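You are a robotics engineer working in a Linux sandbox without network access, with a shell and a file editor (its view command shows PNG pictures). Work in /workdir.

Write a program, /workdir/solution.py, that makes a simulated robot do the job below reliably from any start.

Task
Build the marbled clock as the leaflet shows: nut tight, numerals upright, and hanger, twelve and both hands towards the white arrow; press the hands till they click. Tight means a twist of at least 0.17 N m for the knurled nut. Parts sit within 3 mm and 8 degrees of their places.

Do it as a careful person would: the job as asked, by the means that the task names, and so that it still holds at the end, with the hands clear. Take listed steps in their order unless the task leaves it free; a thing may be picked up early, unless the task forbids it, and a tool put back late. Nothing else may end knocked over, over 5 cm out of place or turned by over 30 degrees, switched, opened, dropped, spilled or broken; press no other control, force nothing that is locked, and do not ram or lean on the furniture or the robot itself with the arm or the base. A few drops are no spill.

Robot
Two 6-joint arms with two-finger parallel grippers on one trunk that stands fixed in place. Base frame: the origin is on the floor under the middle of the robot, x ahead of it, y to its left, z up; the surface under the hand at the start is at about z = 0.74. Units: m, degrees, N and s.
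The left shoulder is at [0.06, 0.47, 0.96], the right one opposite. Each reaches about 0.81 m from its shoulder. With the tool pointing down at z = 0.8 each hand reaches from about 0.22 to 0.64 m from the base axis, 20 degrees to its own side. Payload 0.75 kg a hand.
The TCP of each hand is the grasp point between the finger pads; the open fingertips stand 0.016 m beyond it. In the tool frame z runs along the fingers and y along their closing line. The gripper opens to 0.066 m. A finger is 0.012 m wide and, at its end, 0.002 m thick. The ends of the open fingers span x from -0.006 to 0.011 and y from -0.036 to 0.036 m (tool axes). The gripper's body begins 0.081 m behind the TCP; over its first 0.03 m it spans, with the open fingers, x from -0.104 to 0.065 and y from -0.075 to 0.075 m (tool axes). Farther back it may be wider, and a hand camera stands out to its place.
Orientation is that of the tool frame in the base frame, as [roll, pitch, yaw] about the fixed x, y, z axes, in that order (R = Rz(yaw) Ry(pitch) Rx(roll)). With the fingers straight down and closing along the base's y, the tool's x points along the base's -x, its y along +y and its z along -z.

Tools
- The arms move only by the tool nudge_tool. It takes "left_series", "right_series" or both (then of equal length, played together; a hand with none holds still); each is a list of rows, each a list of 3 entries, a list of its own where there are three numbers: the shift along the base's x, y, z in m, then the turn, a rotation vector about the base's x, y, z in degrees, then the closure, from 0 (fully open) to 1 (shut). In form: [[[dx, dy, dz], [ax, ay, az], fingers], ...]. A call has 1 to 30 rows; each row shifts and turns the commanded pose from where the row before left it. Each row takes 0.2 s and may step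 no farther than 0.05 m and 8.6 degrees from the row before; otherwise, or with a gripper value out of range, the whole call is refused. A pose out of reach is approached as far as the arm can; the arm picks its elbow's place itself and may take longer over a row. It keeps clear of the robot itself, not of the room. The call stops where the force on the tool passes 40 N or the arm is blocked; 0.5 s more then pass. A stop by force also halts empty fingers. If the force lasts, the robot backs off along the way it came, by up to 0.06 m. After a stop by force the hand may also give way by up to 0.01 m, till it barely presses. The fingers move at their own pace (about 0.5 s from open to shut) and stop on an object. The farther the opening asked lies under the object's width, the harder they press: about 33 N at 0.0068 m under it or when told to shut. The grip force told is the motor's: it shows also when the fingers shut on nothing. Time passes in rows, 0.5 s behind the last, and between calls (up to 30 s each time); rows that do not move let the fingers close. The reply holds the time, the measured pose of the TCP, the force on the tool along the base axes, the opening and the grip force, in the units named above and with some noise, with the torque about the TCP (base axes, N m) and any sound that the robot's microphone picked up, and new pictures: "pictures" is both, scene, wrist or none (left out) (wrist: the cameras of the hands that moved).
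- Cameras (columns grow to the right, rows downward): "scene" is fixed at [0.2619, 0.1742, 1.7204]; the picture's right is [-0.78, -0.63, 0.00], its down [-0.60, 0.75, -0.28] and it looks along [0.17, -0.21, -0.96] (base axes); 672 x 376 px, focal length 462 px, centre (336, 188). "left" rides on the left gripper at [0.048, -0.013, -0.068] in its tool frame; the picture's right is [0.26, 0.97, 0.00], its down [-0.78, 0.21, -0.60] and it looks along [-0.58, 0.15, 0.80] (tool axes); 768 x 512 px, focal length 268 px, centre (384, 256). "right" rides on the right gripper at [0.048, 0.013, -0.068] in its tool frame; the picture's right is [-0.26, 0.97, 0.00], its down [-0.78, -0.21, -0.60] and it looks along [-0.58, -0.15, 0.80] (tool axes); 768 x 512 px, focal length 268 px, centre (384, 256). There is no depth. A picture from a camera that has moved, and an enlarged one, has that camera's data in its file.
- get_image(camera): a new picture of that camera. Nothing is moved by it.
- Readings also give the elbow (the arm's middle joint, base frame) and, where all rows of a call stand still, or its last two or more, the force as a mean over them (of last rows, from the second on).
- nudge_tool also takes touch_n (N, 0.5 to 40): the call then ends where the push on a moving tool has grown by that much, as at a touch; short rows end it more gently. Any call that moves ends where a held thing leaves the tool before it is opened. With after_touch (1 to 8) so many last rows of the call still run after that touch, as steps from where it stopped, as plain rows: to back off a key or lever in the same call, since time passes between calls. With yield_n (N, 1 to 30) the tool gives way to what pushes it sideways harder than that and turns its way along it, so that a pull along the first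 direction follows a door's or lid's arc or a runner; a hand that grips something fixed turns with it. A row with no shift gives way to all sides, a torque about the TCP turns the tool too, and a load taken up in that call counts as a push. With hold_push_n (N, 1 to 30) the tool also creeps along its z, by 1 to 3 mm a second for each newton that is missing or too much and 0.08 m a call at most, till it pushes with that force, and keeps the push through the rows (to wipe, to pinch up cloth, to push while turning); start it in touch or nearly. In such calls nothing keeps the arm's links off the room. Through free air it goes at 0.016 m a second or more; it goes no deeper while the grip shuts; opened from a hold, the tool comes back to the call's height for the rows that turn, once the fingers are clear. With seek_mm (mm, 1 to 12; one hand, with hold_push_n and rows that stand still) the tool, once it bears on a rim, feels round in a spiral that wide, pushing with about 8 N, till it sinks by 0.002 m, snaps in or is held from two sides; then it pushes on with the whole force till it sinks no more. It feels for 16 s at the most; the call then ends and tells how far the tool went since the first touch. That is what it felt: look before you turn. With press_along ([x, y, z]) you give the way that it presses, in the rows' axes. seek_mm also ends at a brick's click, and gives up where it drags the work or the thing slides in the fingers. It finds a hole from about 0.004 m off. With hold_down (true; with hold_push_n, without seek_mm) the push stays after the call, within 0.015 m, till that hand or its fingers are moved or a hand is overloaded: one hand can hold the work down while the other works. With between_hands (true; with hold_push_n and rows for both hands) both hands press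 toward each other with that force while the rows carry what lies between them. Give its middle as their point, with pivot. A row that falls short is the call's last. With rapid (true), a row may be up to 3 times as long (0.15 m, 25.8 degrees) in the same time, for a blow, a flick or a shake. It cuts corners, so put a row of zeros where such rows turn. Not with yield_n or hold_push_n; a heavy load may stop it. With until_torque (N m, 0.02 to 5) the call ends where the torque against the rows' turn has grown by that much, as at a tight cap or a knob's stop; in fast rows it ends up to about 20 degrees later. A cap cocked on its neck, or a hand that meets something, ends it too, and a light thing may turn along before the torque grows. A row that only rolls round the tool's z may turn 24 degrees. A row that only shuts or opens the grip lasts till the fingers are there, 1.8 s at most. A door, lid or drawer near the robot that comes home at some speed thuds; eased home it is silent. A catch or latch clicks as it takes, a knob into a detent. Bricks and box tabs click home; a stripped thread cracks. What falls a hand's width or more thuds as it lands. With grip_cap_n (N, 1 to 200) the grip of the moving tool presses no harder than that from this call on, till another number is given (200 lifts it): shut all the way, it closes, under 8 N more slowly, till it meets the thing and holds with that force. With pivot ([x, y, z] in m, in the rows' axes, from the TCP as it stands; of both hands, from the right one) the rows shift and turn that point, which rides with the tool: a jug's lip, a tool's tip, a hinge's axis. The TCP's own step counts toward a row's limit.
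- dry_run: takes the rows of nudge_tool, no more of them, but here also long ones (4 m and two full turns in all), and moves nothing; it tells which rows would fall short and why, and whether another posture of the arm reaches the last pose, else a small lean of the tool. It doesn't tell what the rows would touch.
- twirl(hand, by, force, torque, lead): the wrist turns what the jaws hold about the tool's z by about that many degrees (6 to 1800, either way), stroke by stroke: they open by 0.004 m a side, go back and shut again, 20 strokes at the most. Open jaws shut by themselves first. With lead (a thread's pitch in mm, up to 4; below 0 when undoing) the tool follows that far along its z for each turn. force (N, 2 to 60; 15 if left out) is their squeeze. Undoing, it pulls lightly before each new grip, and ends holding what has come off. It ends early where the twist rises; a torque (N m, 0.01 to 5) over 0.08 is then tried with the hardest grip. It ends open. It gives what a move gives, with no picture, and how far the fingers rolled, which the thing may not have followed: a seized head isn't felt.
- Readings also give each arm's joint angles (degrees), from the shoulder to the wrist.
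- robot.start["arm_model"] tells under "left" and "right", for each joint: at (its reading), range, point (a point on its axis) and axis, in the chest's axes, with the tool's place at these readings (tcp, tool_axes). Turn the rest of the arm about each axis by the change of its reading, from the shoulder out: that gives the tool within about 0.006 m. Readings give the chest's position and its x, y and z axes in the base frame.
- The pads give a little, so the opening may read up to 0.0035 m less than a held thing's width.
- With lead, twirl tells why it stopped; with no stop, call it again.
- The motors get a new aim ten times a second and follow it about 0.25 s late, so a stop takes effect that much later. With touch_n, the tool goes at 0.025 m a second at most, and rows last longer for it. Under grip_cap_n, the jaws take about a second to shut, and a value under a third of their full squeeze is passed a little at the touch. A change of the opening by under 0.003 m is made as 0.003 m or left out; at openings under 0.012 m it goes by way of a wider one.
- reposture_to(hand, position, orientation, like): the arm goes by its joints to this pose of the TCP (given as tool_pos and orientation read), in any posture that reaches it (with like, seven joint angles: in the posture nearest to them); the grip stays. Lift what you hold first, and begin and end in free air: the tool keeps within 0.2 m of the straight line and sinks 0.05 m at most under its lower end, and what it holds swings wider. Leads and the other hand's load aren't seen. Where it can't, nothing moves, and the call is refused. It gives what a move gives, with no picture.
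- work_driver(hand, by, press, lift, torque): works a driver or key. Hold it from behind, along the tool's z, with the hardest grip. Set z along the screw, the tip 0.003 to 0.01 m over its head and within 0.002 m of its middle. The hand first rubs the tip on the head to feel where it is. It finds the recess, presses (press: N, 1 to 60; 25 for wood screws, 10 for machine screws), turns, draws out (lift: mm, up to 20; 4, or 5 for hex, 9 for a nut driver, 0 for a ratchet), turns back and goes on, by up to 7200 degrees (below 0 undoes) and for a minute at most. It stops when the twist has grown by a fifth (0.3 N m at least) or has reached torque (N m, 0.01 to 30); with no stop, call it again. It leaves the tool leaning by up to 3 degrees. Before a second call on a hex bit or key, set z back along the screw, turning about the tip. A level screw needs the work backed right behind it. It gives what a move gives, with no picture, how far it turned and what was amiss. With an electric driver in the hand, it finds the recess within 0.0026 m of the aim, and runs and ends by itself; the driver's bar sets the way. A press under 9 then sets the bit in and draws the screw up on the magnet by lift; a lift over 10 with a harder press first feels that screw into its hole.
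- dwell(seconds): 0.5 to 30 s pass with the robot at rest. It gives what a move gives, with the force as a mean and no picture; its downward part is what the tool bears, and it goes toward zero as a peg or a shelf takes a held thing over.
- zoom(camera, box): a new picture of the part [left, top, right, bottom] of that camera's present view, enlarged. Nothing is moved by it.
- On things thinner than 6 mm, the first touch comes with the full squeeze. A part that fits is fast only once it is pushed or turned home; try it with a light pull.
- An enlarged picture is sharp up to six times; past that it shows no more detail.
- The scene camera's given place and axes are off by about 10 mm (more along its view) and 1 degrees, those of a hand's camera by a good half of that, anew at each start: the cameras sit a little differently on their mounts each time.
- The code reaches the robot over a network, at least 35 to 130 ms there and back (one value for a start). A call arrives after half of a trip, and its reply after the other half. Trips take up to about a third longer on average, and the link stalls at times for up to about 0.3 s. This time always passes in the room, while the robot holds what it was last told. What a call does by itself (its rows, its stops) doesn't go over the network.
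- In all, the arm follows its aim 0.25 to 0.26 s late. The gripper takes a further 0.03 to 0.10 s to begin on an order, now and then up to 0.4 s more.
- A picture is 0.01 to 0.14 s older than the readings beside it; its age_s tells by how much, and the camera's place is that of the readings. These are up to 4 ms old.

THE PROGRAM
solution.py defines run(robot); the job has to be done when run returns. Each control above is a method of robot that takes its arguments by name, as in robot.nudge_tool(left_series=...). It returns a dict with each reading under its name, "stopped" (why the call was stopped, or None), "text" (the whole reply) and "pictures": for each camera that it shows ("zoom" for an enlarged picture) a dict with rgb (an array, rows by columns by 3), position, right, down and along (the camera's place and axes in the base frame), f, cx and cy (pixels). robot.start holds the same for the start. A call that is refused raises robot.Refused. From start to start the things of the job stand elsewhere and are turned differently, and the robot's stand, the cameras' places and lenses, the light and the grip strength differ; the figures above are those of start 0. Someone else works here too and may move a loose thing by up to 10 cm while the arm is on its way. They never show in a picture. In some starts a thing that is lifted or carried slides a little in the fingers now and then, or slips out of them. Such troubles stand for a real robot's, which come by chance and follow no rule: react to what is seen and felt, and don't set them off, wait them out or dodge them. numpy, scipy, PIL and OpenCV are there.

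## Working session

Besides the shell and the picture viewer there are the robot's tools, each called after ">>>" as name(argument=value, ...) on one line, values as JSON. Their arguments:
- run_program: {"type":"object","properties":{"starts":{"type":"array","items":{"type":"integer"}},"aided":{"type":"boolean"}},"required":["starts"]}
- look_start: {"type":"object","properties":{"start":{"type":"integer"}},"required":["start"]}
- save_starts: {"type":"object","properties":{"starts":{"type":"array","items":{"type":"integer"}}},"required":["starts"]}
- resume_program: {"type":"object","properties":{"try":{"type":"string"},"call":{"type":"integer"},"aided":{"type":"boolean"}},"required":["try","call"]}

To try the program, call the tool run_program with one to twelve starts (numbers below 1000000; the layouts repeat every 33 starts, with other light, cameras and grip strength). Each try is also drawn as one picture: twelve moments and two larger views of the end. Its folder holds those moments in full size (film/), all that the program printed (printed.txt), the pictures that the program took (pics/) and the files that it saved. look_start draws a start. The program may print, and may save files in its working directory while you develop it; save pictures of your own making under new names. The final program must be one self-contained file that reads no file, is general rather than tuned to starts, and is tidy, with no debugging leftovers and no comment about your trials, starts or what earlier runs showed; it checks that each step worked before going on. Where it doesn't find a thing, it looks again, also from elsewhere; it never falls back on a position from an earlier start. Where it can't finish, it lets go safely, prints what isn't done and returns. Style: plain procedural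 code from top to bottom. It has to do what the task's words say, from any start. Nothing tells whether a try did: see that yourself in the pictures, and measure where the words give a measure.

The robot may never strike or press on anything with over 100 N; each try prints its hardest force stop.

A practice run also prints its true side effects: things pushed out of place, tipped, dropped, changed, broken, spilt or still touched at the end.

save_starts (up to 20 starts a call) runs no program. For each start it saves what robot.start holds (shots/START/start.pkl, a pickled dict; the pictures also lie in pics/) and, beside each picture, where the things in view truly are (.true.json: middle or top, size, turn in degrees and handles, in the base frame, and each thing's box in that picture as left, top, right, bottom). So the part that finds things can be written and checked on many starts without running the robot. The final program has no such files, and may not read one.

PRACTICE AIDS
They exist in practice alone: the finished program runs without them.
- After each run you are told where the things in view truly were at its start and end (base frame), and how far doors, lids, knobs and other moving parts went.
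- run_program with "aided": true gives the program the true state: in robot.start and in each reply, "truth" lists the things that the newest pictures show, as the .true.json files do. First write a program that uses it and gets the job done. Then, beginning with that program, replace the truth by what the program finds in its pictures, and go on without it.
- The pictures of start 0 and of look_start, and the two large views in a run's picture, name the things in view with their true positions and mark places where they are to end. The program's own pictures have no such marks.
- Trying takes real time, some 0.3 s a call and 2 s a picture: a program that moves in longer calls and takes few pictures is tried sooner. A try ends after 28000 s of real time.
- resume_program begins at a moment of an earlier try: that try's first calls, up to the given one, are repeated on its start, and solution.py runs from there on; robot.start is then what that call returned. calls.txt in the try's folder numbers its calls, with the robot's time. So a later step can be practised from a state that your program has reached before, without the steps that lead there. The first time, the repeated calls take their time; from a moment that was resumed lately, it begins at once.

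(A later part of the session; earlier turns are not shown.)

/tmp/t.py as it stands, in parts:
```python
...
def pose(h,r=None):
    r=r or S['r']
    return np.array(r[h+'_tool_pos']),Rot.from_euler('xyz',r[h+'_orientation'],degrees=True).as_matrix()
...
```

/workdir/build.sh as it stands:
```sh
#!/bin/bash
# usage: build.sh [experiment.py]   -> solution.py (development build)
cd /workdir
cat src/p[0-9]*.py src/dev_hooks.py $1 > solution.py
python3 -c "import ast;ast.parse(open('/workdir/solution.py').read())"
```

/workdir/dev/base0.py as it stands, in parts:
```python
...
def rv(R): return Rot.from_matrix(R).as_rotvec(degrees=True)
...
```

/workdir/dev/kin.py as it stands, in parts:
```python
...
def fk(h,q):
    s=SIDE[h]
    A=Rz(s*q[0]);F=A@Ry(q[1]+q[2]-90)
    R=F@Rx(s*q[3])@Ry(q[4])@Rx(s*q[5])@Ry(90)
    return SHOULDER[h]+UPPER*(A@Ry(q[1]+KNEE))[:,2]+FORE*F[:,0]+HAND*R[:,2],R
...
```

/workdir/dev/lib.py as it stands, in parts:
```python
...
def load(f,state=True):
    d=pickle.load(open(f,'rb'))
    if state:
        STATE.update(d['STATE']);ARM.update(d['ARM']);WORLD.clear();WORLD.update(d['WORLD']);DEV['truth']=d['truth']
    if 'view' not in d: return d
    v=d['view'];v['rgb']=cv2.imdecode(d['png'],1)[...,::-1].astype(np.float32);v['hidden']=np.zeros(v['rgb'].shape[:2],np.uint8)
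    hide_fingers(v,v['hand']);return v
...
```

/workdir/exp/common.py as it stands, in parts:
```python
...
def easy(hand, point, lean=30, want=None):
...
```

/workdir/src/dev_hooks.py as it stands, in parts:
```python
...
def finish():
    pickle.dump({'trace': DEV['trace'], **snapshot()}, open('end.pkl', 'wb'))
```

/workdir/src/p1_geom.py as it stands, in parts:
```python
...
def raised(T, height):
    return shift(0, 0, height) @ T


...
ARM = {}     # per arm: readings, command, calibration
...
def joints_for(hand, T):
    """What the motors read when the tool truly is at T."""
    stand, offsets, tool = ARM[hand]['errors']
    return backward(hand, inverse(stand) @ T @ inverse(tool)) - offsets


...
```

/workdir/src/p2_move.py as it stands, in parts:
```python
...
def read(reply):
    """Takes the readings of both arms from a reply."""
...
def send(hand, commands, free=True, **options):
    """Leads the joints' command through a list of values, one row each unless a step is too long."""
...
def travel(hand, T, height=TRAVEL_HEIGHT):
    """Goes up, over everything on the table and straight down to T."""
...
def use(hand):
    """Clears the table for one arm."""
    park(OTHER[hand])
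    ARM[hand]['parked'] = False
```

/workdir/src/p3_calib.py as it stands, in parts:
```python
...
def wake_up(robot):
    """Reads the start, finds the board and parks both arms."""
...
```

>>> run_program(starts=[0,10])

```text
start 0: the program ran to its end; ended at 239 s after 122 calls; force stops 1, the hardest at 40 N; side effects: none; picture: runs/010_start0/film.png
truly, at the start (base frame, m): clock hanger middle [0.555, -0.185, 0.761], turned -90.0 degrees; rubber washer middle [0.555, -0.25, 0.761], turned 90.0 degrees; marbled clock face middle [0.45, 0.155, 0.786], turned -65.0 degrees; numeral twelve peg middle [0.531, -0.129, 0.76], turned 15.0 degrees; numeral three peg middle [0.606, -0.08, 0.76], turned -137.0 degrees; numeral six peg middle [0.366, -0.193, 0.76], turned 20.0 degrees; numeral nine peg middle [0.356, -0.129, 0.76], turned 64.0 degrees; knurled nut middle [0.454, -0.15, 0.756], turned -58.0 degrees; hour hand middle [0.307, -0.202, 0.756], turned -98.0 degrees; minute hand middle [0.543, -0.045, 0.757], turned 10.0 degrees; clock movement middle [0.45, -0.05, 0.78], turned -90.0 degrees; green lesson board middle [0.45, -0.05, 0.761], turned -90.0 degrees; thin pin middle [0.336, 0.335, 0.774], turned 90.0 degrees; thick pin middle [0.374, 0.335, 0.774], turned 90.0 degrees; thick pin middle [0.415, 0.336, 0.774], turned 90.0 degrees; folded paint shirt middle [0.43, -0.485, 0.771], turned -89.0 degrees
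truly, at the end (base frame, m): clock hanger middle [0.555, -0.185, 0.761], turned -90.0 degrees; rubber washer middle [0.555, -0.25, 0.761], turned 90.0 degrees; marbled clock face middle [0.45, 0.155, 0.786], turned -65.0 degrees; numeral twelve peg middle [0.531, -0.129, 0.76], turned 15.0 degrees; numeral three peg middle [0.606, -0.08, 0.76], turned -137.0 degrees; numeral six peg middle [0.366, -0.193, 0.76], turned 20.0 degrees; numeral nine peg middle [0.356, -0.129, 0.76], turned 64.0 degrees; knurled nut middle [0.454, -0.15, 0.756], turned -58.0 degrees; hour hand middle [0.307, -0.202, 0.756], turned -98.0 degrees; minute hand middle [0.543, -0.045, 0.757], turned 10.0 degrees; clock movement middle [0.45, -0.05, 0.78], turned -90.0 degrees; green lesson board middle [0.45, -0.05, 0.761], turned -90.0 degrees; thin pin middle [0.416, 0.375, 0.774], turned 90.0 degrees; thin pin middle [0.455, 0.376, 0.774], turned 90.0 degrees; thick pin middle [0.335, 0.374, 0.774], turned 90.0 degrees; guide peg middle [0.374, 0.375, 0.765], turned 90.0 degrees
/workdir/runs/010_start0 ['.link', 'solution.py', 'printed.txt', 'pics']

start 10: the program ran to its end; ended at 245 s after 125 calls; force stops 0; side effects: none; picture: runs/010_start10/film.png
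truly, at the start (base frame, m): clock hanger middle [0.505, -0.135, 0.761], turned -90.0 degrees; rubber washer middle [0.505, -0.2, 0.761], turned 90.0 degrees; marbled clock face middle [0.4, 0.205, 0.786], turned -65.0 degrees; numeral twelve peg middle [0.327, -0.274, 0.76], turned 44.0 degrees; numeral three peg middle [0.457, 0.006, 0.76], turned -19.0 degrees; numeral six peg middle [0.557, -0.283, 0.76], turned -56.0 degrees; numeral nine peg middle [0.287, -0.085, 0.76], turned 29.0 degrees; knurled nut middle [0.494, -0.054, 0.756], turned -100.0 degrees; hour hand middle [0.545, -0.038, 0.756], turned 179.0 degrees; minute hand middle [0.366, -0.091, 0.757], turned -106.0 degrees; clock movement middle [0.4, 0.0, 0.78], turned -90.0 degrees; folded paint shirt middle [0.38, -0.435, 0.771], turned -89.0 degrees; green lesson board middle [0.4, 0.0, 0.761], turned -90.0 degrees; folded paint shirt middle [0.39, -0.431, 0.75], turned -91.0 degrees; thin pin middle [0.286, 0.385, 0.774], turned 90.0 degrees; thick pin middle [0.324, 0.385, 0.774], turned 90.0 degrees
truly, at the end (base frame, m): clock hanger middle [0.505, -0.135, 0.761], turned -90.0 degrees; rubber washer middle [0.505, -0.2, 0.761], turned 90.0 degrees; marbled clock face middle [0.4, 0.205, 0.786], turned -65.0 degrees; numeral twelve peg middle [0.327, -0.274, 0.76], turned 44.0 degrees; numeral three peg middle [0.457, 0.006, 0.76], turned -19.0 degrees; numeral six peg middle [0.557, -0.283, 0.76], turned -56.0 degrees; numeral nine peg middle [0.287, -0.085, 0.76], turned 29.0 degrees; knurled nut middle [0.494, -0.054, 0.756], turned -100.0 degrees; hour hand middle [0.545, -0.038, 0.756], turned 179.0 degrees; minute hand middle [0.366, -0.091, 0.757], turned -106.0 degrees; clock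 movement middle [0.4, 0.0, 0.78], turned -90.0 degrees; green lesson board middle [0.4, 0.0, 0.761], turned -90.0 degrees; guide peg middle [0.324, 0.425, 0.765], turned 90.0 degrees; thick pin middle [0.285, 0.424, 0.774], turned 90.0 degrees; thick pin middle [0.324, 0.385, 0.774], turned 90.0 degrees; thin pin middle [0.286, 0.385, 0.774], turned 90.0 degrees
/workdir/runs/010_start10 ['.link', 'solution.py', 'printed.txt', 'pics']
```

```bash
cd /workdir && cut -c1-150 runs/010_start0/notes.txt | head -125
```

```text
  19.4 pic 1 right 
  19.4 mount right [-4.67 -8.22 -3.2   0.04 -0.03 -0.13] 1.0 0.06
  19.4 mount ok True
  22.1 pic 2 right 
  22.1 calib right 262 0.84 [-8.72  8.11 -0.07  1.71  1.46  0.12] 1.26
  35.5 pic 3 right 
  35.5 calib right 253 0.72 [-1.77 -4.68 -0.38 -1.04 -0.79 -0.95] 1.99
  48.4 pic 4 right 
  48.4 calib right 216 0.67 [-0.14 -0.29  0.48 -0.27 -0.04  0.23] 2.78
  51.4 travel miss [-0.67 -2.82 -2.41] rot [-0.3   0.23 -0.11] F [1.2 0.9 3.4] open 66.0 0.2
  52.6  g8 miss [-0.05 -0.9   0.56] rot [ 0.03  0.15 -0.26] F [-0.1  2.7  3.7] open 66.0 0.0
  53.5   trim miss [-0.12  3.05  2.34] rot [ 0.51 -0.08  0.03] F [-1.1  0.5  1.5] open 66.0 0.1
  54.4   trim miss [1.31 1.82 3.64] rot [ 0.05 -0.49  0.13] F [-2.4 -2.8  2.7] open 66.0 0.1
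  55.2   trim miss [-1.28 -0.67  2.51] rot [-0.31  0.22 -0.57] F [-2.7 -2.8  4.2] open 66.0 0.1
  56.4  down miss [-1.7  -1.98 -3.26] rot [-0.56  0.28 -0.73] F [-0.1  0.8  4. ] open 66.0 0.0
  57.2   trim miss [ 0.58  0.07 -1.81] rot [-0.47 -0.35  0.12] F [-1.2 -2.6  2.4] open 66.0 0.1
  58.1   trim miss [-0.34  0.78 -1.55] rot [-0.18 -0.34 -0.13] F [-0.6  1.3  2.5] open 66.0 0.1
  70.9 travel miss [ 1.05  0.42 -0.46] rot [ 0.04  0.45 -0.3 ] F [-1.8 -1.3  3.3] open 66.0 0.1
  72.0  g8 miss [0.96 0.42 1.61] rot [ 0.15 -0.32  0.11] F [-7.  -5.5  2.4] open 66.0 0.0
  72.8   trim miss [ 0.77 -0.24  2.18] rot [ 0.05 -0.34  0.2 ] F [-7.5 -6.5  2.7] open 66.0 0.1
  73.6   trim miss [-2.    0.73  2.11] rot [ 0.45  0.34 -0.22] F [-7.3 -6.9  2.8] open 66.0 0.0
  74.5   trim miss [ 0.52 -0.28  1.41] rot [ 0.23 -0.65  0.02] F [-2.  -0.6  0.8] open 66.0 0.0
  75.9  down miss [-0.46 -1.63 -2.18] rot [-0.48 -0.53  0.42] F [0.7 1.7 3.8] open 66.0 0.0
  76.7   trim miss [0.79 1.8  1.18] rot [ 0.52 -0.28 -0.51] F [-2.5 -1.4  2.6] open 66.0 0.1
  77.4   trim miss [ 0.12 -0.29  0.17] rot [-0.06 -0.55  0.27] F [1.4 1.7 1.8] open 66.0 0.0
  94.4 travel miss [-0.67 -0.83 -3.63] rot [-0.57  0.39  0.06] F [1.8 0.4 3.8] open 66.0 0.0
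  95.6  g8 miss [-0.04 -0.4   0.51] rot [-0.23  0.16  0.  ] F [-1.2 -4.2  4.2] open 66.0 0.0
  96.4   trim miss [0.91 2.01 2.3 ] rot [ 0.66 -0.37  0.18] F [-5.3 -8.1  1.8] open 66.0 0.1
  97.1   trim miss [ 0.15 -0.3   1.44] rot [ 0.44 -0.02 -0.07] F [-3.7 -7.8  3.3] open 66.0 0.1
  97.9   trim miss [ 0.06 -1.17  1.03] rot [ 0.24  0.06 -0.12] F [-1.2 -2.4  2.2] open 66.0 0.1
  99.3  down miss [-0.5  -2.69 -1.95] rot [-0.19  0.48 -0.45] F [1.9 1.3 3.5] open 66.0 0.0
 100.1   trim miss [1.09 2.9  1.07] rot [ 1.23 -0.2  -0.11] F [-1.7 -3.3  2.8] open 66.0 0.0
 101.0   trim miss [-0.14 -1.48 -1.24] rot [ 0.26  0.52 -0.63] F [2.  1.9 2.5] open 66.0 0.1
 105.4 travel miss [ 0.03 -0.34  2.51] rot [ 0.15 -0.36 -0.43] F [ 0.4 -2.5  3.2] open 66.0 0.0
 106.5  g8 miss [ 0.12  0.11 -0.26] rot [0.08 0.13 0.35] F [-1.7 -6.2  3.1] open 66.0 0.1
 107.2   trim miss [-0.08 -0.88  0.2 ] rot [-0.19  0.11  0.2 ] F [1.7 1.8 1.2] open 66.0 0.0
 108.0   trim miss [0.54 1.28 0.41] rot [0.33 0.05 0.49] F [-0.8 -3.3  2.5] open 66.0 0.1
 108.8   trim miss [ 0.23 -0.44  0.99] rot [-0.11  0.09  0.34] F [1.3 1.6 3. ] open 66.0 0.1
 110.2  down miss [ 0.14 -1.05 -0.44] rot [-0.17  0.22  0.16] F [-0.4 -3.9  2.6] open 66.0 0.0
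 111.0   trim miss [ 0.57  1.08 -0.19] rot [0.25 0.08 0.41] F [-1.2 -3.6  1.9] open 66.0 0.0
 111.7   trim miss [ 0.35 -0.4   0.14] rot [-0.    0.16  0.26] F [ 0.1 -2.3  2.1] open 66.0 0.0
 124.5 travel miss [-3.71 -0.27 -4.15] rot [-0.52  0.84 -0.19] F [1.6 1.1 3.6] open 66.0 0.1
 125.7  g8 miss [1.07 0.28 0.4 ] rot [0.04 0.07 0.32] F [ 2.2 -0.2  4. ] open 66.0 0.0
 126.5   trim miss [1.4  0.41 1.31] rot [ 0.11 -0.04  0.26] F [-0.3 -1.6  4.1] open 66.0 0.0
 127.5   trim miss [-0.5   0.37  0.87] rot [-0.05  0.18  1.06] F [ 0.7 -0.1  0.7] open 66.0 0.0
 128.2   trim miss [1.21 0.11 1.52] rot [ 0.06 -0.28  1.01] F [ 2.1 -0.1  0.5] open 66.0 0.1
 129.7  down miss [-0.05 -0.34 -3.04] rot [-0.13  0.1   1.09] F [1.5 0.2 3.7] open 66.0 0.1
 130.5   trim miss [ 0.96 -0.63 -1.75] rot [-0.05  0.06  0.59] F [-1.  -0.4  3.7] open 66.0 0.3
 131.7   trim miss [ 0.74  0.33 -1.01] rot [0.24 0.42 0.14] F [-0.5  0.8  3.6] open 66.0 0.0
 149.1 travel miss [-2.23  0.86 -0.82] rot [-0.11  0.22  0.51] F [0.7 1.1 4.2] open 66.0 0.1
 150.3  g8 miss [-0.08  0.42 -1.46] rot [-0.13 -0.12  0.43] F [1.1 0.3 4.1] open 66.0 0.0
 151.1   trim miss [ 0.47  0.33 -1.03] rot [-0.05 -0.19  0.33] F [-0.4 -2.   3. ] open 66.0 0.1
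 151.8   trim miss [ 0.24 -0.16 -1.07] rot [-0.17  0.12  0.03] F [2.1 0.4 3. ] open 66.0 0.0
 152.6   trim miss [ 0.11  0.05 -0.88] rot [-0.11  0.19 -0.02] F [0.1 1.2 2.3] open 66.0 0.1
 154.2  down miss [-0.17 -0.22  1.11] rot [-0.12  0.19 -0.04] F [ 1.5 -0.7  3.4] open 66.0 0.1
 155.0   trim miss [0.48 0.42 1.85] rot [-0.08 -0.07  0.15] F [ 0.7 -1.2  2.3] open 66.0 0.0
 156.0   trim miss [0.37 0.09 1.73] rot [-0.1   0.05  0.  ] F [1.1 0.1 2.8] open 66.0 0.0
 160.6 travel miss [ 0.15 -3.12 -2.25] rot [-0.26 -0.03 -0.35] F [1.5 0.9 4.4] open 66.0 0.0
 161.8  g8 miss [ 0.07 -0.31  1.33] rot [-0.1  -0.07 -0.31] F [0.1 1.8 3.9] open 66.0 0.0
 162.5   trim miss [0.86 2.11 2.98] rot [ 0.32 -0.17 -0.07] F [-0.3  0.3  2.9] open 66.0 0.2
 163.3   trim miss [-0.07  1.32  3.18] rot [ 0.    0.02 -0.07] F [-2.4 -3.4  3.7] open 66.0 0.1
 164.1   trim miss [-0.06  0.87  4.33] rot [-0.1  -0.06 -0.22] F [-3.1 -8.   2.3] open 66.0 0.0
 165.1  down miss [ 0.13  0.56 -1.88] rot [-0.02 -0.08 -0.28] F [-3.1 -5.7  2.1] open 66.0 0.1
 165.9   trim miss [-0.88 -1.29 -2.02] rot [-0.52  0.04 -0.48] F [0.6 1.9 2.6] open 66.0 0.0
 166.7   trim miss [ 0.47  0.1  -0.58] rot [-0.41 -0.19 -0.18] F [1.2 2.4 0.6] open 66.0 0.0
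 181.6 travel miss [-0.95 -1.   -3.47] rot [-0.52 -0.13 -0.16] F [0.2 2.7 3.8] open 66.0 0.2
 182.8  g8 miss [0.29 0.   1.58] rot [0.25 0.29 0.04] F [ 0.2 -2.5  2.9] open 66.0 0.1
 183.6   trim miss [ 0.   -0.15  1.66] rot [ 0.23  0.56 -0.21] F [1.5 1.  3.4] open 66.0 0.1
 184.4   trim miss [1.1  0.83 2.83] rot [ 0.65  0.51 -0.54] F [-3.1 -3.6  2.1] open 66.0 0.0
 185.2   trim miss [0.76 0.79 2.81] rot [0.47 0.31 0.  ] F [-0.1 -1.   2.4] open 66.0 0.0
 186.3  down miss [ 0.31  0.37 -1.13] rot [0.44 0.29 0.18] F [-1.7 -2.5  3.8] open 66.0 0.1
 187.1   trim miss [ 0.44  0.26 -0.84] rot [0.41 0.21 0.23] F [-1.7 -2.6  4. ] open 66.0 0.1
 187.9   trim miss [-0.59 -1.36 -1.86] rot [-0.14  0.55  0.2 ] F [-1.4 -3.4  3.1] open 66.0 0.0
 191.9 travel miss [-1.57  0.61 -0.53] rot [0.2  0.1  0.21] F [-0.3  1.   3.2] open 66.0 0.0
 192.9  g8 miss [-0.06  0.96  2.07] rot [ 0.46 -0.17  0.27] F [-3.4 -3.4  2.9] open 66.0 0.0
 193.7   trim miss [ 0.39 -0.13  1.51] rot [ 0.21 -0.35  0.42] F [-0.8 -1.6  2.5] open 66.0 0.0
 194.4   trim miss [0.63 0.09 2.1 ] rot [ 0.2  -0.36  0.22] F [-4.4 -3.1  3. ] open 66.0 0.1
 195.2   trim miss [-0.64 -0.55  2.61] rot [0.   0.11 0.21] F [1.4 1.  2.7] open 66.0 0.0
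 196.4  down miss [-2.06 -1.73 -2.93] rot [-0.21  0.31  0.45] F [1.4 0.6 3.6] open 66.0 0.1
 197.2   trim miss [1.75 1.18 0.95] rot [ 0.48 -0.36 -0.45] F [-3.9 -4.3  2.7] open 66.0 0.0
 198.0   trim miss [0.51 0.31 1.71] rot [ 0.54  0.04 -0.15] F [-4.9 -4.1  3.2] open 66.0 0.0
 202.0 travel miss [-0.85  1.1  -3.95] rot [-0.47  0.01  0.43] F [2.8 0.8 4.5] open 66.0 0.1
 203.2  g8 miss [0.16 0.99 1.03] rot [-0.1  -0.05  0.08] F [-4.9 -4.6  3.5] open 66.0 0.1
 203.9   trim miss [0.16 0.04 1.71] rot [-0.26 -0.15  0.37] F [-5.6 -6.1  3.4] open 66.0 0.1
 204.7   trim miss [ 0.08 -0.31  1.49] rot [-0.32 -0.04  0.22] F [-3.2 -4.5  3.5] open 66.0 0.0
 205.5   trim miss [0.87 0.48 2.26] rot [ 0.13 -0.06 -0.16] F [-5.5 -6.7  1. ] open 66.0 0.1
 206.7  down miss [ 0.43 -0.73 -1.04] rot [-0.23 -0.04 -0.06] F [-0.8 -2.1  2.8] open 66.0 0.0
 207.5   trim miss [-0.26  0.11 -0.59] rot [ 0.21  0.41 -0.58] F [ 1.  -0.6  2.8] open 66.0 0.0
 208.2   trim miss [0.91 0.35 0.03] rot [ 0.25  0.02 -0.49] F [ 0.3 -0.3  3.4] open 66.0 0.0
 225.9 pic 5 right 
 225.9 calib right 74 0.82 [ 0.16  0.66 -0.17 -0.03  0.01  0.07] 0.87
 228.6 press 4 miss [-1.06 -0.7  -4.59] rot [0.08 0.21 0.18] F [-4.1 -9.2  7.3] open 10.0 0.0
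 229.4 press 2 miss [-1.44 -2.25 -4.39] rot [-0.04  0.27  0.03] F [-3.6 -9.1  6.9] open 10.2 1.1
 230.2 press 0 miss [-1.5  -3.21 -4.46] rot [-0.2   0.44  0.07] F [-1.9 -5.3  6.9] open 10.2 0.4
 231.0 press -2 miss [-2.04 -3.89 -4.51] rot [-0.27  0.63 -0.13] F [-3.3 -8.2 10.4] open 10.3 0.8
 231.9 press -5 miss [-2.62 -5.19 -4.61] rot [-0.55  0.88 -0.04] F [-3.6 -6.8 14.1] open 10.6 1.2
 232.9 press -10 miss [-3.31 -6.34 -4.63] rot [-0.86  1.21 -0.15] F [ -5.6 -10.3  17.2] open 10.8 2.3
 233.9 press -15 miss [-4.77 -8.88 -4.44] rot [-1.16  1.54 -0.26] F [ -7.  -11.8  21.6] open 10.8 2.6
 234.9 press -20 miss [ -6.13 -11.33  -4.64] rot [-1.55  1.84 -0.32] F [ -7.8 -13.2  25.3] open 10.9 2.9
 236.3 press -30 miss [ -8.51 -15.77  -4.32] rot [-2.45  2.54 -0.31] F [ -9.1 -18.   32.5] open 11.2 3.8
 237.3 REPLY right stopped in row 3 (right hand): the force on the tool passed its limit at 40 N (the readings are from after the stop); the commanded
 237.3 press -40 miss [ -8.7  -18.37  -5.07] rot [-2.79  2.97 -0.63] F [0.4 2.  1. ] open 10.8 0.0
 239.2 REPLY right None ['stops so far: 1, the hardest at 40 N']
```

```bash
cd /workdir && grep -h REPLY runs/010_start0/notes.txt | cut -c1-600; cat > /tmp/a.py <<'E'
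exec(open('/workdir/dev/lib.py').read())
d=load('runs/010_start0/end.pkl');tr=[t for t in d['trace'] if t[1]=='right']
for a,b in list(zip(tr,tr[1:]))[9:62]:
    if abs(b[4]-a[4]).max()>6: print();continue
    print('%6.1f'%b[2],b[9][0],'dc',np.array2string(b[4]-a[4],formatter={'float':'{:5.2f}'.format}),'dq',np.array2string(b[3]-a[3],formatter={'float':'{:5.2f}'.format}),'c-q',np.array2string(b[4]-b[3],formatter={'float':'{:5.2f}'.format}))
E
python3 /tmp/a.py
```

```text
 237.3 REPLY right stopped in row 3 (right hand): the force on the tool passed its limit at 40 N (the readings are from after the stop); the commanded pose is now the measured one ['stops so far: 1, the hardest at 40 N', 'stopped in row 3 (right hand): the force on the tool passed its limit at 40 N (the readings are from after the stop); the commanded pose is now the measured one']
 239.2 REPLY right None ['stops so far: 1, the hardest at 40 N']

  52.6 3 dc [-0.71  0.87  0.60 -0.49 -0.87  0.85] dq [-0.02  1.00  0.57 -0.75 -1.01  0.93] c-q [-0.56 -0.72  0.13 -0.01  0.01 -0.24]
  53.5 1 dc [ 0.00 -0.00  0.00  0.00  0.58  0.00] dq [-0.22  0.02  0.36  0.06  0.16 -0.06] c-q [-0.34 -0.74 -0.23 -0.07  0.43 -0.18]
  54.4 1 dc [ 0.00  0.00  0.00  0.47 -1.16  0.00] dq [ 0.00  0.02  0.03  0.55 -0.40 -0.07] c-q [-0.34 -0.76 -0.27 -0.16 -0.33 -0.11]
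  55.2 1 dc [ 0.00  0.00  0.00 -0.81 -0.48  0.00] dq [ 0.01  0.00  0.00 -1.00 -0.65  0.31] c-q [-0.35 -0.77 -0.27  0.03 -0.16 -0.42]
  56.4 3 dc [ 0.00  0.67  0.10 -0.43 -0.58  0.66] dq [-0.01  0.30 -0.02 -0.25 -0.52  0.29] c-q [-0.34 -0.40 -0.15 -0.15 -0.23 -0.05]
  57.2 1 dc [ 0.00 -0.00  0.00  0.99  0.85  0.00] dq [-0.03  0.03  0.02  0.92  0.44  0.01] c-q [-0.31 -0.43 -0.17 -0.08  0.18 -0.06]
  58.1 1 dc [ 0.00  0.00  0.00 -0.57  0.00  0.00] dq [-0.10  0.07 -0.03 -0.12  0.05 -0.34] c-q [-0.21 -0.50 -0.14 -0.53  0.13  0.28]

  70.9 58 dc [ 0.00  0.00  0.00  0.00  0.00  0.00] dq [-6.81  6.73  0.70 37.47 -13.21 85.54] c-q [-0.39 -0.21 -0.53  0.02  0.14  0.20]
  72.0 2 dc [-0.16  1.09 -0.68  0.92 -0.40 -0.71] dq [-0.15  1.24 -0.17  0.99 -0.32 -0.57] c-q [-0.40 -0.36 -1.04 -0.05  0.06  0.06]
  72.8 1 dc [ 0.00  0.00  0.00  0.04 -0.28  0.00] dq [ 0.02  0.13 -0.06  0.20 -0.13 -0.09] c-q [-0.42 -0.49 -0.98 -0.21 -0.09  0.15]
  73.6 1 dc [ 0.00  0.00  0.00 -0.57 -0.17  0.00] dq [-0.09  0.07 -0.39 -1.11  0.09  0.24] c-q [-0.33 -0.56 -0.59  0.33 -0.35 -0.09]
  74.5 1 dc [ 0.00  0.00  0.00  0.98  0.77  0.00] dq [-0.00  0.06 -0.09  0.76  0.64  0.10] c-q [-0.33 -0.62 -0.50  0.55 -0.22 -0.19]
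  75.9 4 dc [ 0.00  0.76  0.58  0.66 -1.03 -0.87] dq [-0.07  0.53  0.37  1.63 -1.17 -1.45] c-q [-0.26 -0.38 -0.28 -0.42 -0.08  0.39]
  76.7 1 dc [ 0.00  0.00  0.00 -1.03  0.59  0.00] dq [ 0.03  0.14  0.06 -1.34  0.39  0.15] c-q [-0.29 -0.52 -0.34 -0.11  0.13  0.24]
  77.4 1 dc [ 0.00  0.00  0.00  1.04 -0.70  0.00] dq [-0.01  0.02  0.01  0.92 -0.37  0.02] c-q [-0.28 -0.54 -0.35  0.01 -0.20  0.22]

  90.6 76 dc [ 0.00  0.00  0.00  0.00  0.00  0.00] dq [ 4.04 -1.77  4.53 -21.49 -9.79 -116.22] c-q [ 1.88  3.01  2.73 -11.28 -8.80 -43.82]
  94.4 76 dc [ 0.00  0.00  0.00  0.00  0.00  0.00] dq [ 1.58  3.11  3.31 -11.46 -9.04 -43.76] c-q [ 0.30 -0.10 -0.58  0.18  0.23 -0.06]
  95.6 3 dc [ 0.00  1.30 -0.53 -0.33 -0.54  0.31] dq [ 0.02  1.35  0.10 -0.84 -1.01  0.87] c-q [ 0.28 -0.16 -1.21  0.69  0.70 -0.62]
  96.4 1 dc [ 0.00  0.00  0.00 -0.04  0.46  0.00] dq [-0.01  0.10 -0.23  0.66  1.15 -0.61] c-q [ 0.28 -0.26 -0.98 -0.02  0.01 -0.01]
  97.1 1 dc [ 0.00  0.00  0.00 -0.30 -0.99  0.00] dq [ 0.09  0.13 -0.28 -0.41 -0.22  0.19] c-q [ 0.19 -0.39 -0.70  0.10 -0.77 -0.21]
  97.9 1 dc [ 0.00  0.00  0.00 -0.18  0.41  0.00] dq [ 0.02  0.01 -0.02 -0.01 -0.21  0.02] c-q [ 0.17 -0.40 -0.68 -0.07 -0.15 -0.22]
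  99.3 4 dc [ 0.00  0.87  0.59 -0.91 -1.29  0.96] dq [ 0.02  0.71  0.24 -1.32 -1.51  1.08] c-q [ 0.15 -0.24 -0.33  0.34  0.07 -0.34]
 100.1 1 dc [ 0.00  0.00  0.00 -0.07  1.15  0.00] dq [-0.05 -0.03  0.10  0.47  1.54 -0.45] c-q [ 0.20 -0.21 -0.42 -0.20 -0.32  0.11]
 101.0 1 dc [ 0.00  0.00  0.00 -0.33 -1.26  0.00] dq [ 0.07  0.03 -0.06 -0.65 -1.20  0.32] c-q [ 0.12 -0.24 -0.36  0.12 -0.37 -0.21]

 106.5 2 dc [ 0.08  0.39  0.29 -0.46 -0.50  1.10] dq [ 0.15  0.52  0.05 -0.55 -0.15  1.42] c-q [ 0.13 -0.63 -0.03 -0.04 -0.52  0.07]
 107.2 1 dc [ 0.00  0.00  0.00 -0.03 -0.03  0.00] dq [-0.02  0.00  0.05  0.05 -0.37 -0.01] c-q [ 0.15 -0.63 -0.08 -0.12 -0.19  0.08]
 108.0 1 dc [ 0.00  0.00  0.00 -0.03  0.57  0.00] dq [ 0.02  0.04  0.01 -0.02  0.57  0.05] c-q [ 0.13 -0.67 -0.09 -0.13 -0.18  0.03]
 108.8 1 dc [ 0.00  0.00  0.00 -0.09 -0.70  0.00] dq [-0.00  0.04 -0.00  0.02 -0.50  0.09] c-q [ 0.14 -0.71 -0.09 -0.24 -0.39 -0.07]
 110.2 4 dc [ 0.00  0.68  0.16 -0.20 -0.69  0.50] dq [ 0.05  0.64  0.18 -0.34 -0.80  0.48] c-q [ 0.09 -0.67 -0.11 -0.11 -0.28 -0.05]
 111.0 1 dc [ 0.00  0.00  0.00 -0.11  0.61  0.00] dq [-0.03 -0.02  0.10  0.07  0.41 -0.02] c-q [ 0.12 -0.65 -0.21 -0.29 -0.07 -0.02]
 111.7 1 dc [ 0.00  0.00  0.00 -0.12 -0.64  0.00] dq [ 0.03  0.09 -0.12 -0.04 -0.26  0.04] c-q [ 0.09 -0.74 -0.09 -0.36 -0.46 -0.06]

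 124.5 58 dc [ 0.00  0.00  0.00  0.00  0.00  0.00] dq [-14.43 -7.07 26.10 42.78 -26.86 82.91] c-q [-0.20 -0.38  0.03 -0.78 -0.33  0.95]
 125.7 3 dc [ 0.92  1.37  0.30  1.11 -0.67 -0.75] dq [ 0.50  1.23  0.66  1.31 -1.12 -0.62] c-q [ 0.22 -0.24 -0.33 -0.98  0.12  0.82]
 126.5 1 dc [ 0.00  0.00  0.00  0.30 -0.27  0.00] dq [-0.00  0.12 -0.02 -0.03  0.05 -0.01] c-q [ 0.22 -0.36 -0.31 -0.65 -0.20  0.83]
 127.5 1 dc [ 0.00  0.00  0.00  0.42 -0.36  0.00] dq [ 0.03 -0.04  0.07  0.33 -0.61  0.32] c-q [ 0.20 -0.32 -0.38 -0.55  0.05  0.51]
 128.2 1 dc [ 0.00  0.00  0.00  0.22  0.48  0.00] dq [ 0.08  0.06 -0.05 -0.38  0.37  0.59] c-q [ 0.11 -0.38 -0.33  0.05  0.16 -0.08]
 129.7 4 dc [ 0.00  0.96  0.13  1.89 -1.04 -2.06] dq [-0.00  0.57  0.12  1.76 -0.80 -1.92] c-q [ 0.11  0.01 -0.32  0.18 -0.08 -0.22]
 130.5 1 dc [ 0.00  0.00  0.00 -0.60  0.00  0.00] dq [ 0.03  0.19 -0.03  0.17  0.15 -0.60] c-q [ 0.08 -0.18 -0.29 -0.59 -0.24  0.38]
 131.7 1 dc [ 0.00  0.00  0.00 -0.35 -0.28  0.00] dq [-0.02  0.03  0.06 -0.35 -0.16 -0.32] c-q [ 0.10 -0.21 -0.35 -0.59 -0.35  0.70]

 144.9 78 dc [ 0.00  0.00  0.00  0.00  0.00  0.00] dq [ 9.73  4.74 -7.05 -20.44 -2.39 -117.90] c-q [ 4.78  5.73 -3.06 -12.24 -5.62 -52.19]
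 149.1 78 dc [ 0.00  0.00  0.00  0.00  0.00  0.00] dq [ 4.56  5.88 -2.70 -12.57 -5.34 -52.05] c-q [ 0.22 -0.16 -0.36  0.33 -0.28 -0.14]
 150.3 3 dc [ 0.13  0.90  0.15  0.66 -0.92 -0.79] dq [ 0.13  0.68  0.21  0.21 -0.75  0.05] c-q [ 0.22  0.06 -0.42  0.78 -0.45 -0.99]
 151.1 1 dc [ 0.00  0.00  0.00  0.15 -0.11  0.00] dq [ 0.03  0.04 -0.02  0.20  0.07 -0.25] c-q [ 0.19  0.02 -0.40  0.73 -0.62 -0.75]
 151.8 1 dc [ 0.00  0.00  0.00 -0.62 -0.14  0.00] dq [ 0.02  0.01  0.12 -0.38 -0.40  0.04] c-q [ 0.17  0.02 -0.52  0.49 -0.37 -0.79]
 152.6 1 dc [ 0.00  0.00  0.00 -0.22  0.00  0.00] dq [-0.00  0.01  0.03 -0.16 -0.02  0.07] c-q [ 0.17  0.01 -0.55  0.43 -0.35 -0.86]
 154.2 5 dc [ 0.00  1.10  0.17 -0.90 -1.23  1.25] dq [-0.02  1.29  0.09 -0.90 -1.35  0.93] c-q [ 0.19 -0.18 -0.47  0.43 -0.22 -0.53]
 155.0 1 dc [ 0.00  0.00  0.00  0.44  0.42  0.00] dq [-0.01  0.00  0.08  0.32  0.08 -0.05] c-q [ 0.20 -0.19 -0.55  0.55  0.12 -0.49]
```

```bash
cd /workdir && sed -n '/^def run/,$p' runs/009_start0/solution.py; cat > /tmp/a.py <<'E'
exec(open('/workdir/dev/off.py').read())
L=load('runs/009_start0/log.pkl')
f=lambda v:np.array2string(np.array(v),formatter={'float':'{:5.2f}'.format})
last=None
for i,e in enumerate(L[:70]):
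    h,qs,r=e
    t,R=pose(h,r);pc,Rc=fk(h,qs[-1])
    print(i,'%6.1f'%r['time'],len(qs),'step',f((pc-last)*1000) if last is not None else '','t-c',f((t-pc)*1000),f(rv(R@Rc.T)),'F',r[h+'_wrist_force']);last=pc
E
python3 /tmp/a.py
```

```text
def run(robot):
    init(robot)
    rep('left',tipq('left',[0.35,0.55,0.98],-30,0))
    h='right'
    q0=tipq(h,[0.45,-0.05,0.87],10,30)
    rep(h,q0)
    def rec(): LOG.append((h,np.array([cmd(h)]),{a:b for a,b in S['r'].items() if a!='pictures'}))
    for i in range(15): S['r']=robot.dwell(seconds=0.5);rec()
    for i in range(15): nud(h,[0,0,0],[0,0,0]);LOG.pop();rec()
    for i in range(15): nud(h,[0,0,0.00002*(-1)**i],[0,0,0]);LOG.pop();rec()
    for i in range(15): nud(h,[0,0,0.0003*(-1)**i],[0,0,0]);LOG.pop();rec()
    for i in range(15): nud(h,[0,0,0.0003*(-1)**i],[0,0,0],hold=3);LOG.pop();rec()
    for i in range(15): nud(h,[0,0,0],[0,0,0],hold=3);LOG.pop();rec()
    up=tipq(h,[0.45,-0.05,0.885],10,30)
    for i in range(15): play(h,[up,up,q0,q0])
    for i in range(15): play(h,[up,up]+[up+(q0-up)*k/8 for k in range(1,9)]+[q0]*2)
    A=np.array([.6,1.4,.6,.5,.5,.5])
    for i in range(15): play(h,[q0+A*(1-k/12)*(-1)**(k//2) for k in range(12)]+[q0]*2)
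    pickle.dump(LOG,open('log.pkl','wb'))
0    2.1 1 step  t-c [ 1.10 -0.80 -5.20] [-0.06  1.08 -0.60] F [8.7, 1.8, 1.1]
1    4.9 1 step [92.16 -603.34 -113.64] t-c [-2.26 -6.66 -10.76] [-1.05  1.44 -0.64] F [-6.3, -9.7, 1.4]
2    5.9 1 step [ 0.00  0.00  0.00] t-c [-2.16 -6.36 -10.66] [-0.95  1.36 -0.59] F [-5.9, -8.1, 1.5]
3    7.0 1 step [ 0.00  0.00  0.00] t-c [-2.16 -6.16 -10.56] [-0.95  1.36 -0.49] F [-5.1, -8.6, 1.0]
4    8.1 1 step [ 0.00  0.00  0.00] t-c [-2.16 -6.06 -10.46] [-0.95  1.36 -0.49] F [-5.0, -7.3, 1.4]
5    9.2 1 step [ 0.00  0.00  0.00] t-c [-1.76 -5.96 -10.26] [-1.02  1.24 -0.44] F [-6.0, -10.0, 0.8]
6   10.2 1 step [ 0.00  0.00  0.00] t-c [-1.76 -5.76 -10.16] [-1.00  1.14 -0.44] F [-4.9, -8.8, 0.4]
7   11.3 1 step [ 0.00  0.00  0.00] t-c [-1.66 -5.56 -10.16] [-1.00  1.14 -0.44] F [-5.1, -8.2, 1.5]
8   12.4 1 step [ 0.00  0.00  0.00] t-c [-1.36 -5.56 -10.06] [-1.00  1.14 -0.44] F [-5.1, -8.4, 1.3]
9   13.4 1 step [ 0.00  0.00  0.00] t-c [-1.36 -5.36 -10.06] [-1.00  1.14 -0.44] F [-4.3, -7.6, 1.3]
10   14.5 1 step [ 0.00  0.00  0.00] t-c [-1.36 -5.26 -9.96] [-1.00  1.14 -0.44] F [-4.4, -8.1, 0.9]
11   15.6 1 step [ 0.00  0.00  0.00] t-c [-1.36 -5.06 -9.96] [-1.00  1.14 -0.44] F [-4.1, -7.3, 1.7]
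12   16.6 1 step [ 0.00  0.00  0.00] t-c [-1.66 -4.76 -9.86] [-1.00  1.14 -0.44] F [-3.5, -6.5, 1.1]
13   17.7 1 step [ 0.00  0.00  0.00] t-c [-1.66 -4.66 -9.86] [-1.00  1.14 -0.44] F [-3.9, -6.5, 1.0]
14   18.8 1 step [ 0.00  0.00  0.00] t-c [-1.66 -4.56 -9.86] [-1.00  1.14 -0.44] F [-3.8, -6.2, 1.3]
15   19.9 1 step [ 0.00  0.00  0.00] t-c [-1.66 -4.46 -9.86] [-1.00  1.14 -0.34] F [-4.0, -5.7, 0.3]
16   20.9 1 step [ 0.00  0.00  0.00] t-c [-1.66 -4.36 -9.86] [-1.00  1.14 -0.34] F [-3.3, -5.0, 1.1]
17   21.7 1 step [ 0.00  0.00  0.00] t-c [-1.76 -4.26 -9.96] [-1.00  1.14 -0.34] F [-2.8, -6.0, 0.8]
18   22.5 1 step [ 0.00  0.00  0.00] t-c [-1.66 -4.26 -10.26] [-1.00  1.14 -0.34] F [-3.6, -5.7, 1.2]
19   23.3 1 step [ 0.00  0.00  0.00] t-c [-1.66 -4.26 -10.26] [-0.98  1.04 -0.34] F [-2.2, -5.1, 1.0]
20   24.1 1 step [ 0.00  0.00  0.00] t-c [-1.66 -4.16 -10.26] [-0.98  1.04 -0.34] F [-3.1, -5.5, 0.7]
21   24.9 1 step [ 0.00  0.00  0.00] t-c [-1.66 -4.16 -10.26] [-0.98  1.04 -0.34] F [-2.5, -4.0, 0.6]
22   25.6 1 step [ 0.00  0.00  0.00] t-c [-1.66 -4.06 -10.36] [-0.98  1.04 -0.34] F [-2.7, -3.5, 0.7]
23   26.4 1 step [ 0.00  0.00  0.00] t-c [-1.66 -4.06 -10.36] [-0.98  1.04 -0.34] F [-2.2, -5.1, 1.7]
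24   27.2 1 step [ 0.00  0.00  0.00] t-c [-1.66 -3.96 -10.36] [-0.98  1.04 -0.34] F [-2.1, -4.0, 1.6]
25   28.0 1 step [ 0.00  0.00  0.00] t-c [-1.66 -3.96 -10.36] [-0.98  1.04 -0.34] F [-1.8, -3.7, 0.9]
26   28.8 1 step [ 0.00  0.00  0.00] t-c [-1.76 -3.86 -10.46] [-0.98  1.04 -0.34] F [-2.5, -3.8, 0.9]
27   29.5 1 step [ 0.00  0.00  0.00] t-c [-1.76 -3.86 -10.46] [-0.98  1.04 -0.34] F [-1.4, -4.5, 1.8]
28   30.3 1 step [ 0.00  0.00  0.00] t-c [-1.76 -3.76 -10.46] [-0.98  1.04 -0.34] F [-1.8, -4.2, 1.0]
29   31.1 1 step [ 0.00  0.00  0.00] t-c [-1.76 -3.76 -10.46] [-0.98  1.04 -0.34] F [-1.8, -3.5, 2.0]
30   31.9 1 step [ 0.00  0.00  0.00] t-c [-1.76 -3.76 -10.56] [-0.98  1.04 -0.34] F [-1.9, -3.3, 1.1]
31   32.7 1 step [ 0.00  0.00  0.00] t-c [-1.76 -3.76 -10.46] [-0.98  1.04 -0.34] F [-1.9, -2.8, 1.2]
32   33.4 1 step [ 0.00  0.00  0.00] t-c [-1.76 -3.76 -10.46] [-0.98  1.04 -0.34] F [-0.6, -1.8, 0.3]
33   34.2 1 step [ 0.00  0.00  0.00] t-c [-1.86 -3.76 -10.56] [-0.98  1.04 -0.24] F [-0.2, -1.1, 1.2]
34   35.0 1 step [ 0.00  0.00  0.00] t-c [-1.86 -3.76 -10.56] [-0.98  1.04 -0.24] F [0.0, -1.2, 0.9]
35   35.8 1 step [ 0.00  0.00  0.00] t-c [-1.86 -3.76 -10.66] [-1.00  1.14 -0.24] F [-0.8, -1.2, 1.4]
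36   36.6 1 step [ 0.00  0.00  0.00] t-c [-1.86 -3.76 -10.66] [-1.00  1.14 -0.24] F [0.0, -1.2, 1.7]
37   37.3 1 step [ 0.00  0.00  0.00] t-c [-1.96 -3.76 -10.76] [-1.00  1.14 -0.24] F [-0.1, -0.8, 1.6]
38   38.1 1 step [ 0.00  0.00  0.00] t-c [-1.96 -3.76 -10.76] [-1.00  1.14 -0.24] F [-1.2, -1.9, 0.6]
39   38.9 1 step [ 0.00  0.00  0.00] t-c [-1.96 -3.66 -10.86] [-1.00  1.14 -0.24] F [-0.5, -1.6, 1.2]
40   39.7 1 step [ 0.00  0.00  0.00] t-c [-1.96 -3.66 -10.86] [-1.00  1.14 -0.24] F [-0.4, -1.5, 0.6]
41   40.5 1 step [ 0.00  0.00  0.00] t-c [-1.96 -3.66 -10.86] [-1.00  1.14 -0.24] F [-0.3, -0.7, 1.9]
42   41.3 1 step [ 0.00  0.00  0.00] t-c [-2.06 -3.66 -10.96] [-1.00  1.14 -0.24] F [-0.3, -0.9, 0.3]
43   42.0 1 step [ 0.00  0.00  0.00] t-c [-2.06 -3.66 -10.96] [-1.00  1.14 -0.24] F [0.1, -1.2, 1.1]
44   42.8 1 step [ 0.00  0.00  0.00] t-c [-1.86 -3.56 -10.76] [-1.00  1.14 -0.24] F [-1.4, 0.0, 1.4]
45   43.6 1 step [ 0.00  0.00  0.00] t-c [-1.86 -3.56 -10.76] [-1.00  1.14 -0.24] F [-0.3, -1.4, 1.2]
46   44.4 1 step [ 0.00  0.00  0.00] t-c [-1.86 -3.56 -10.76] [-1.00  1.14 -0.24] F [-1.1, -1.1, 1.0]
47   45.2 1 step [ 0.00  0.00  0.00] t-c [-1.86 -3.56 -10.86] [-1.00  1.14 -0.24] F [-0.6, -1.0, 0.8]
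48   46.0 1 step [ 0.00  0.00  0.00] t-c [-1.86 -3.56 -10.86] [-1.00  1.14 -0.24] F [-0.7, -0.7, 0.4]
49   46.7 1 step [ 0.00  0.00  0.00] t-c [-1.96 -3.56 -10.86] [-1.00  1.14 -0.24] F [0.5, 1.2, 0.6]
50   47.5 1 step [ 0.00  0.00  0.00] t-c [-1.96 -3.56 -10.96] [-1.09  1.13 -0.29] F [-0.4, -0.7, 0.7]
51   48.3 1 step [ 0.00  0.00  0.00] t-c [-1.96 -3.56 -10.96] [-1.09  1.13 -0.29] F [-0.4, -1.2, 0.5]
52   49.1 1 step [ 0.00  0.00  0.00] t-c [-1.96 -3.56 -10.96] [-1.09  1.13 -0.29] F [1.0, 0.8, 1.1]
53   49.9 1 step [ 0.00  0.00  0.00] t-c [-1.96 -3.56 -11.06] [-1.09  1.13 -0.19] F [0.2, 1.5, 0.0]
54   50.6 1 step [ 0.00  0.00  0.00] t-c [-2.06 -3.56 -11.06] [-1.09  1.13 -0.19] F [0.0, 0.5, 0.4]
55   51.4 1 step [ 0.00  0.00  0.00] t-c [-2.06 -3.56 -11.16] [-1.09  1.13 -0.19] F [0.5, 1.0, 1.5]
56   52.2 1 step [ 0.00  0.00  0.00] t-c [-2.06 -3.66 -11.16] [-1.09  1.13 -0.19] F [1.0, 0.5, -0.5]
57   53.0 1 step [ 0.00  0.00  0.00] t-c [-2.06 -3.66 -11.16] [-1.09  1.13 -0.19] F [0.0, 0.2, 0.6]
58   53.8 1 step [ 0.00  0.00  0.00] t-c [-2.06 -3.66 -11.16] [-1.09  1.13 -0.19] F [-0.2, 0.6, -0.2]
59   54.5 1 step [ 0.00  0.00  0.00] t-c [-2.06 -3.66 -11.26] [-1.09  1.13 -0.19] F [0.6, 0.6, 1.3]
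60   55.3 1 step [ 0.00  0.00  0.00] t-c [-2.16 -3.66 -11.26] [-1.09  1.13 -0.19] F [0.5, 0.1, 0.4]
61   56.1 1 step [ 0.00  0.00  0.00] t-c [-2.16 -3.66 -11.26] [-1.09  1.13 -0.19] F [-0.3, -0.2, -0.7]
62   57.5 1 step [ 0.00  0.00  0.00] t-c [-2.26 -3.56 -11.66] [-1.09  1.13 -0.19] F [-0.1, 0.0, 0.2]
63   58.9 1 step [ 0.00  0.00  0.00] t-c [-2.36 -3.56 -11.66] [-1.09  1.13 -0.19] F [0.8, -0.8, -0.2]
64   60.2 1 step [ 0.00  0.00  0.00] t-c [-2.36 -3.46 -11.66] [-1.09  1.13 -0.19] F [-0.9, -0.7, 0.3]
65   61.6 1 step [ 0.00  0.00  0.00] t-c [-2.36 -3.46 -11.66] [-1.09  1.13 -0.19] F [0.1, 0.2, 1.1]
66   63.0 1 step [ 0.00  0.00  0.00] t-c [-2.36 -3.36 -11.66] [-1.09  1.13 -0.19] F [1.3, 1.7, 1.0]
67   64.4 1 step [ 0.00  0.00  0.00] t-c [-2.46 -3.46 -11.76] [-1.09  1.13 -0.19] F [0.6, 0.0, 0.7]
68   65.8 1 step [ 0.00  0.00  0.00] t-c [-2.46 -3.46 -11.76] [-1.09  1.13 -0.19] F [0.2, -2.1, 0.3]
69   67.2 1 step [ 0.00  0.00  0.00] t-c [-2.56 -3.66 -11.86] [-1.19  1.21 -0.24] F [-4.0, -5.9, 0.5]
```

```bash
cd /workdir && cat >> exp/common.py <<'E'


def start_number():
    import os
    return int(os.getcwd().split('start')[-1].split('_')[0])
E
cat > exp/e2.py <<'E'


def run(robot):
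    wake_up(robot)
    h = 'right'
    use(h)
    T = easy(h, (0, 0, 870), want=15)
    travel(h, T)
    arm = ARM[h]
    c0 = arm['command'].copy()
    mode = start_number() // 33
    if mode == 0:
        for mask in ([0, 0, 0, 1, 0, 0], [0, 0, 0, 0, 1, 1], [1, 0, 0, 0, 0, 0], [0, 1.3, 0, 0, 0, 0], [0, 0, 1, 0, 0, 0]):
            mask = np.array(mask) * (0.15 if max(mask[3:]) else 0.1)
            for k in list(range(1, 9)) + list(range(7, -9, -1)) + list(range(-7, 9)) + list(range(7, -1, -1)):
                a = arm['command']; b = c0 + mask * k
                send(h, list(np.linspace(a, b, 4)[1:]))
    else:
        c1 = c0 + (joints_for(h, raised(T, 10)) - joints_for(h, T))
        c2 = c0 + (joints_for(h, raised(T, 35)) - joints_for(h, T))
        for n in ((28, 14) if mode == 1 else (7, 3, 1)):
            for i in range(12):
                send(h, [c2, c2, (c1 + c2) / 2, c1])
                send(h, list(np.linspace(c1, c0, n + 1)[1:]))
    finish()
E
./build.sh "exp/common.py exp/e2.py"
```

```text
(no output)
```

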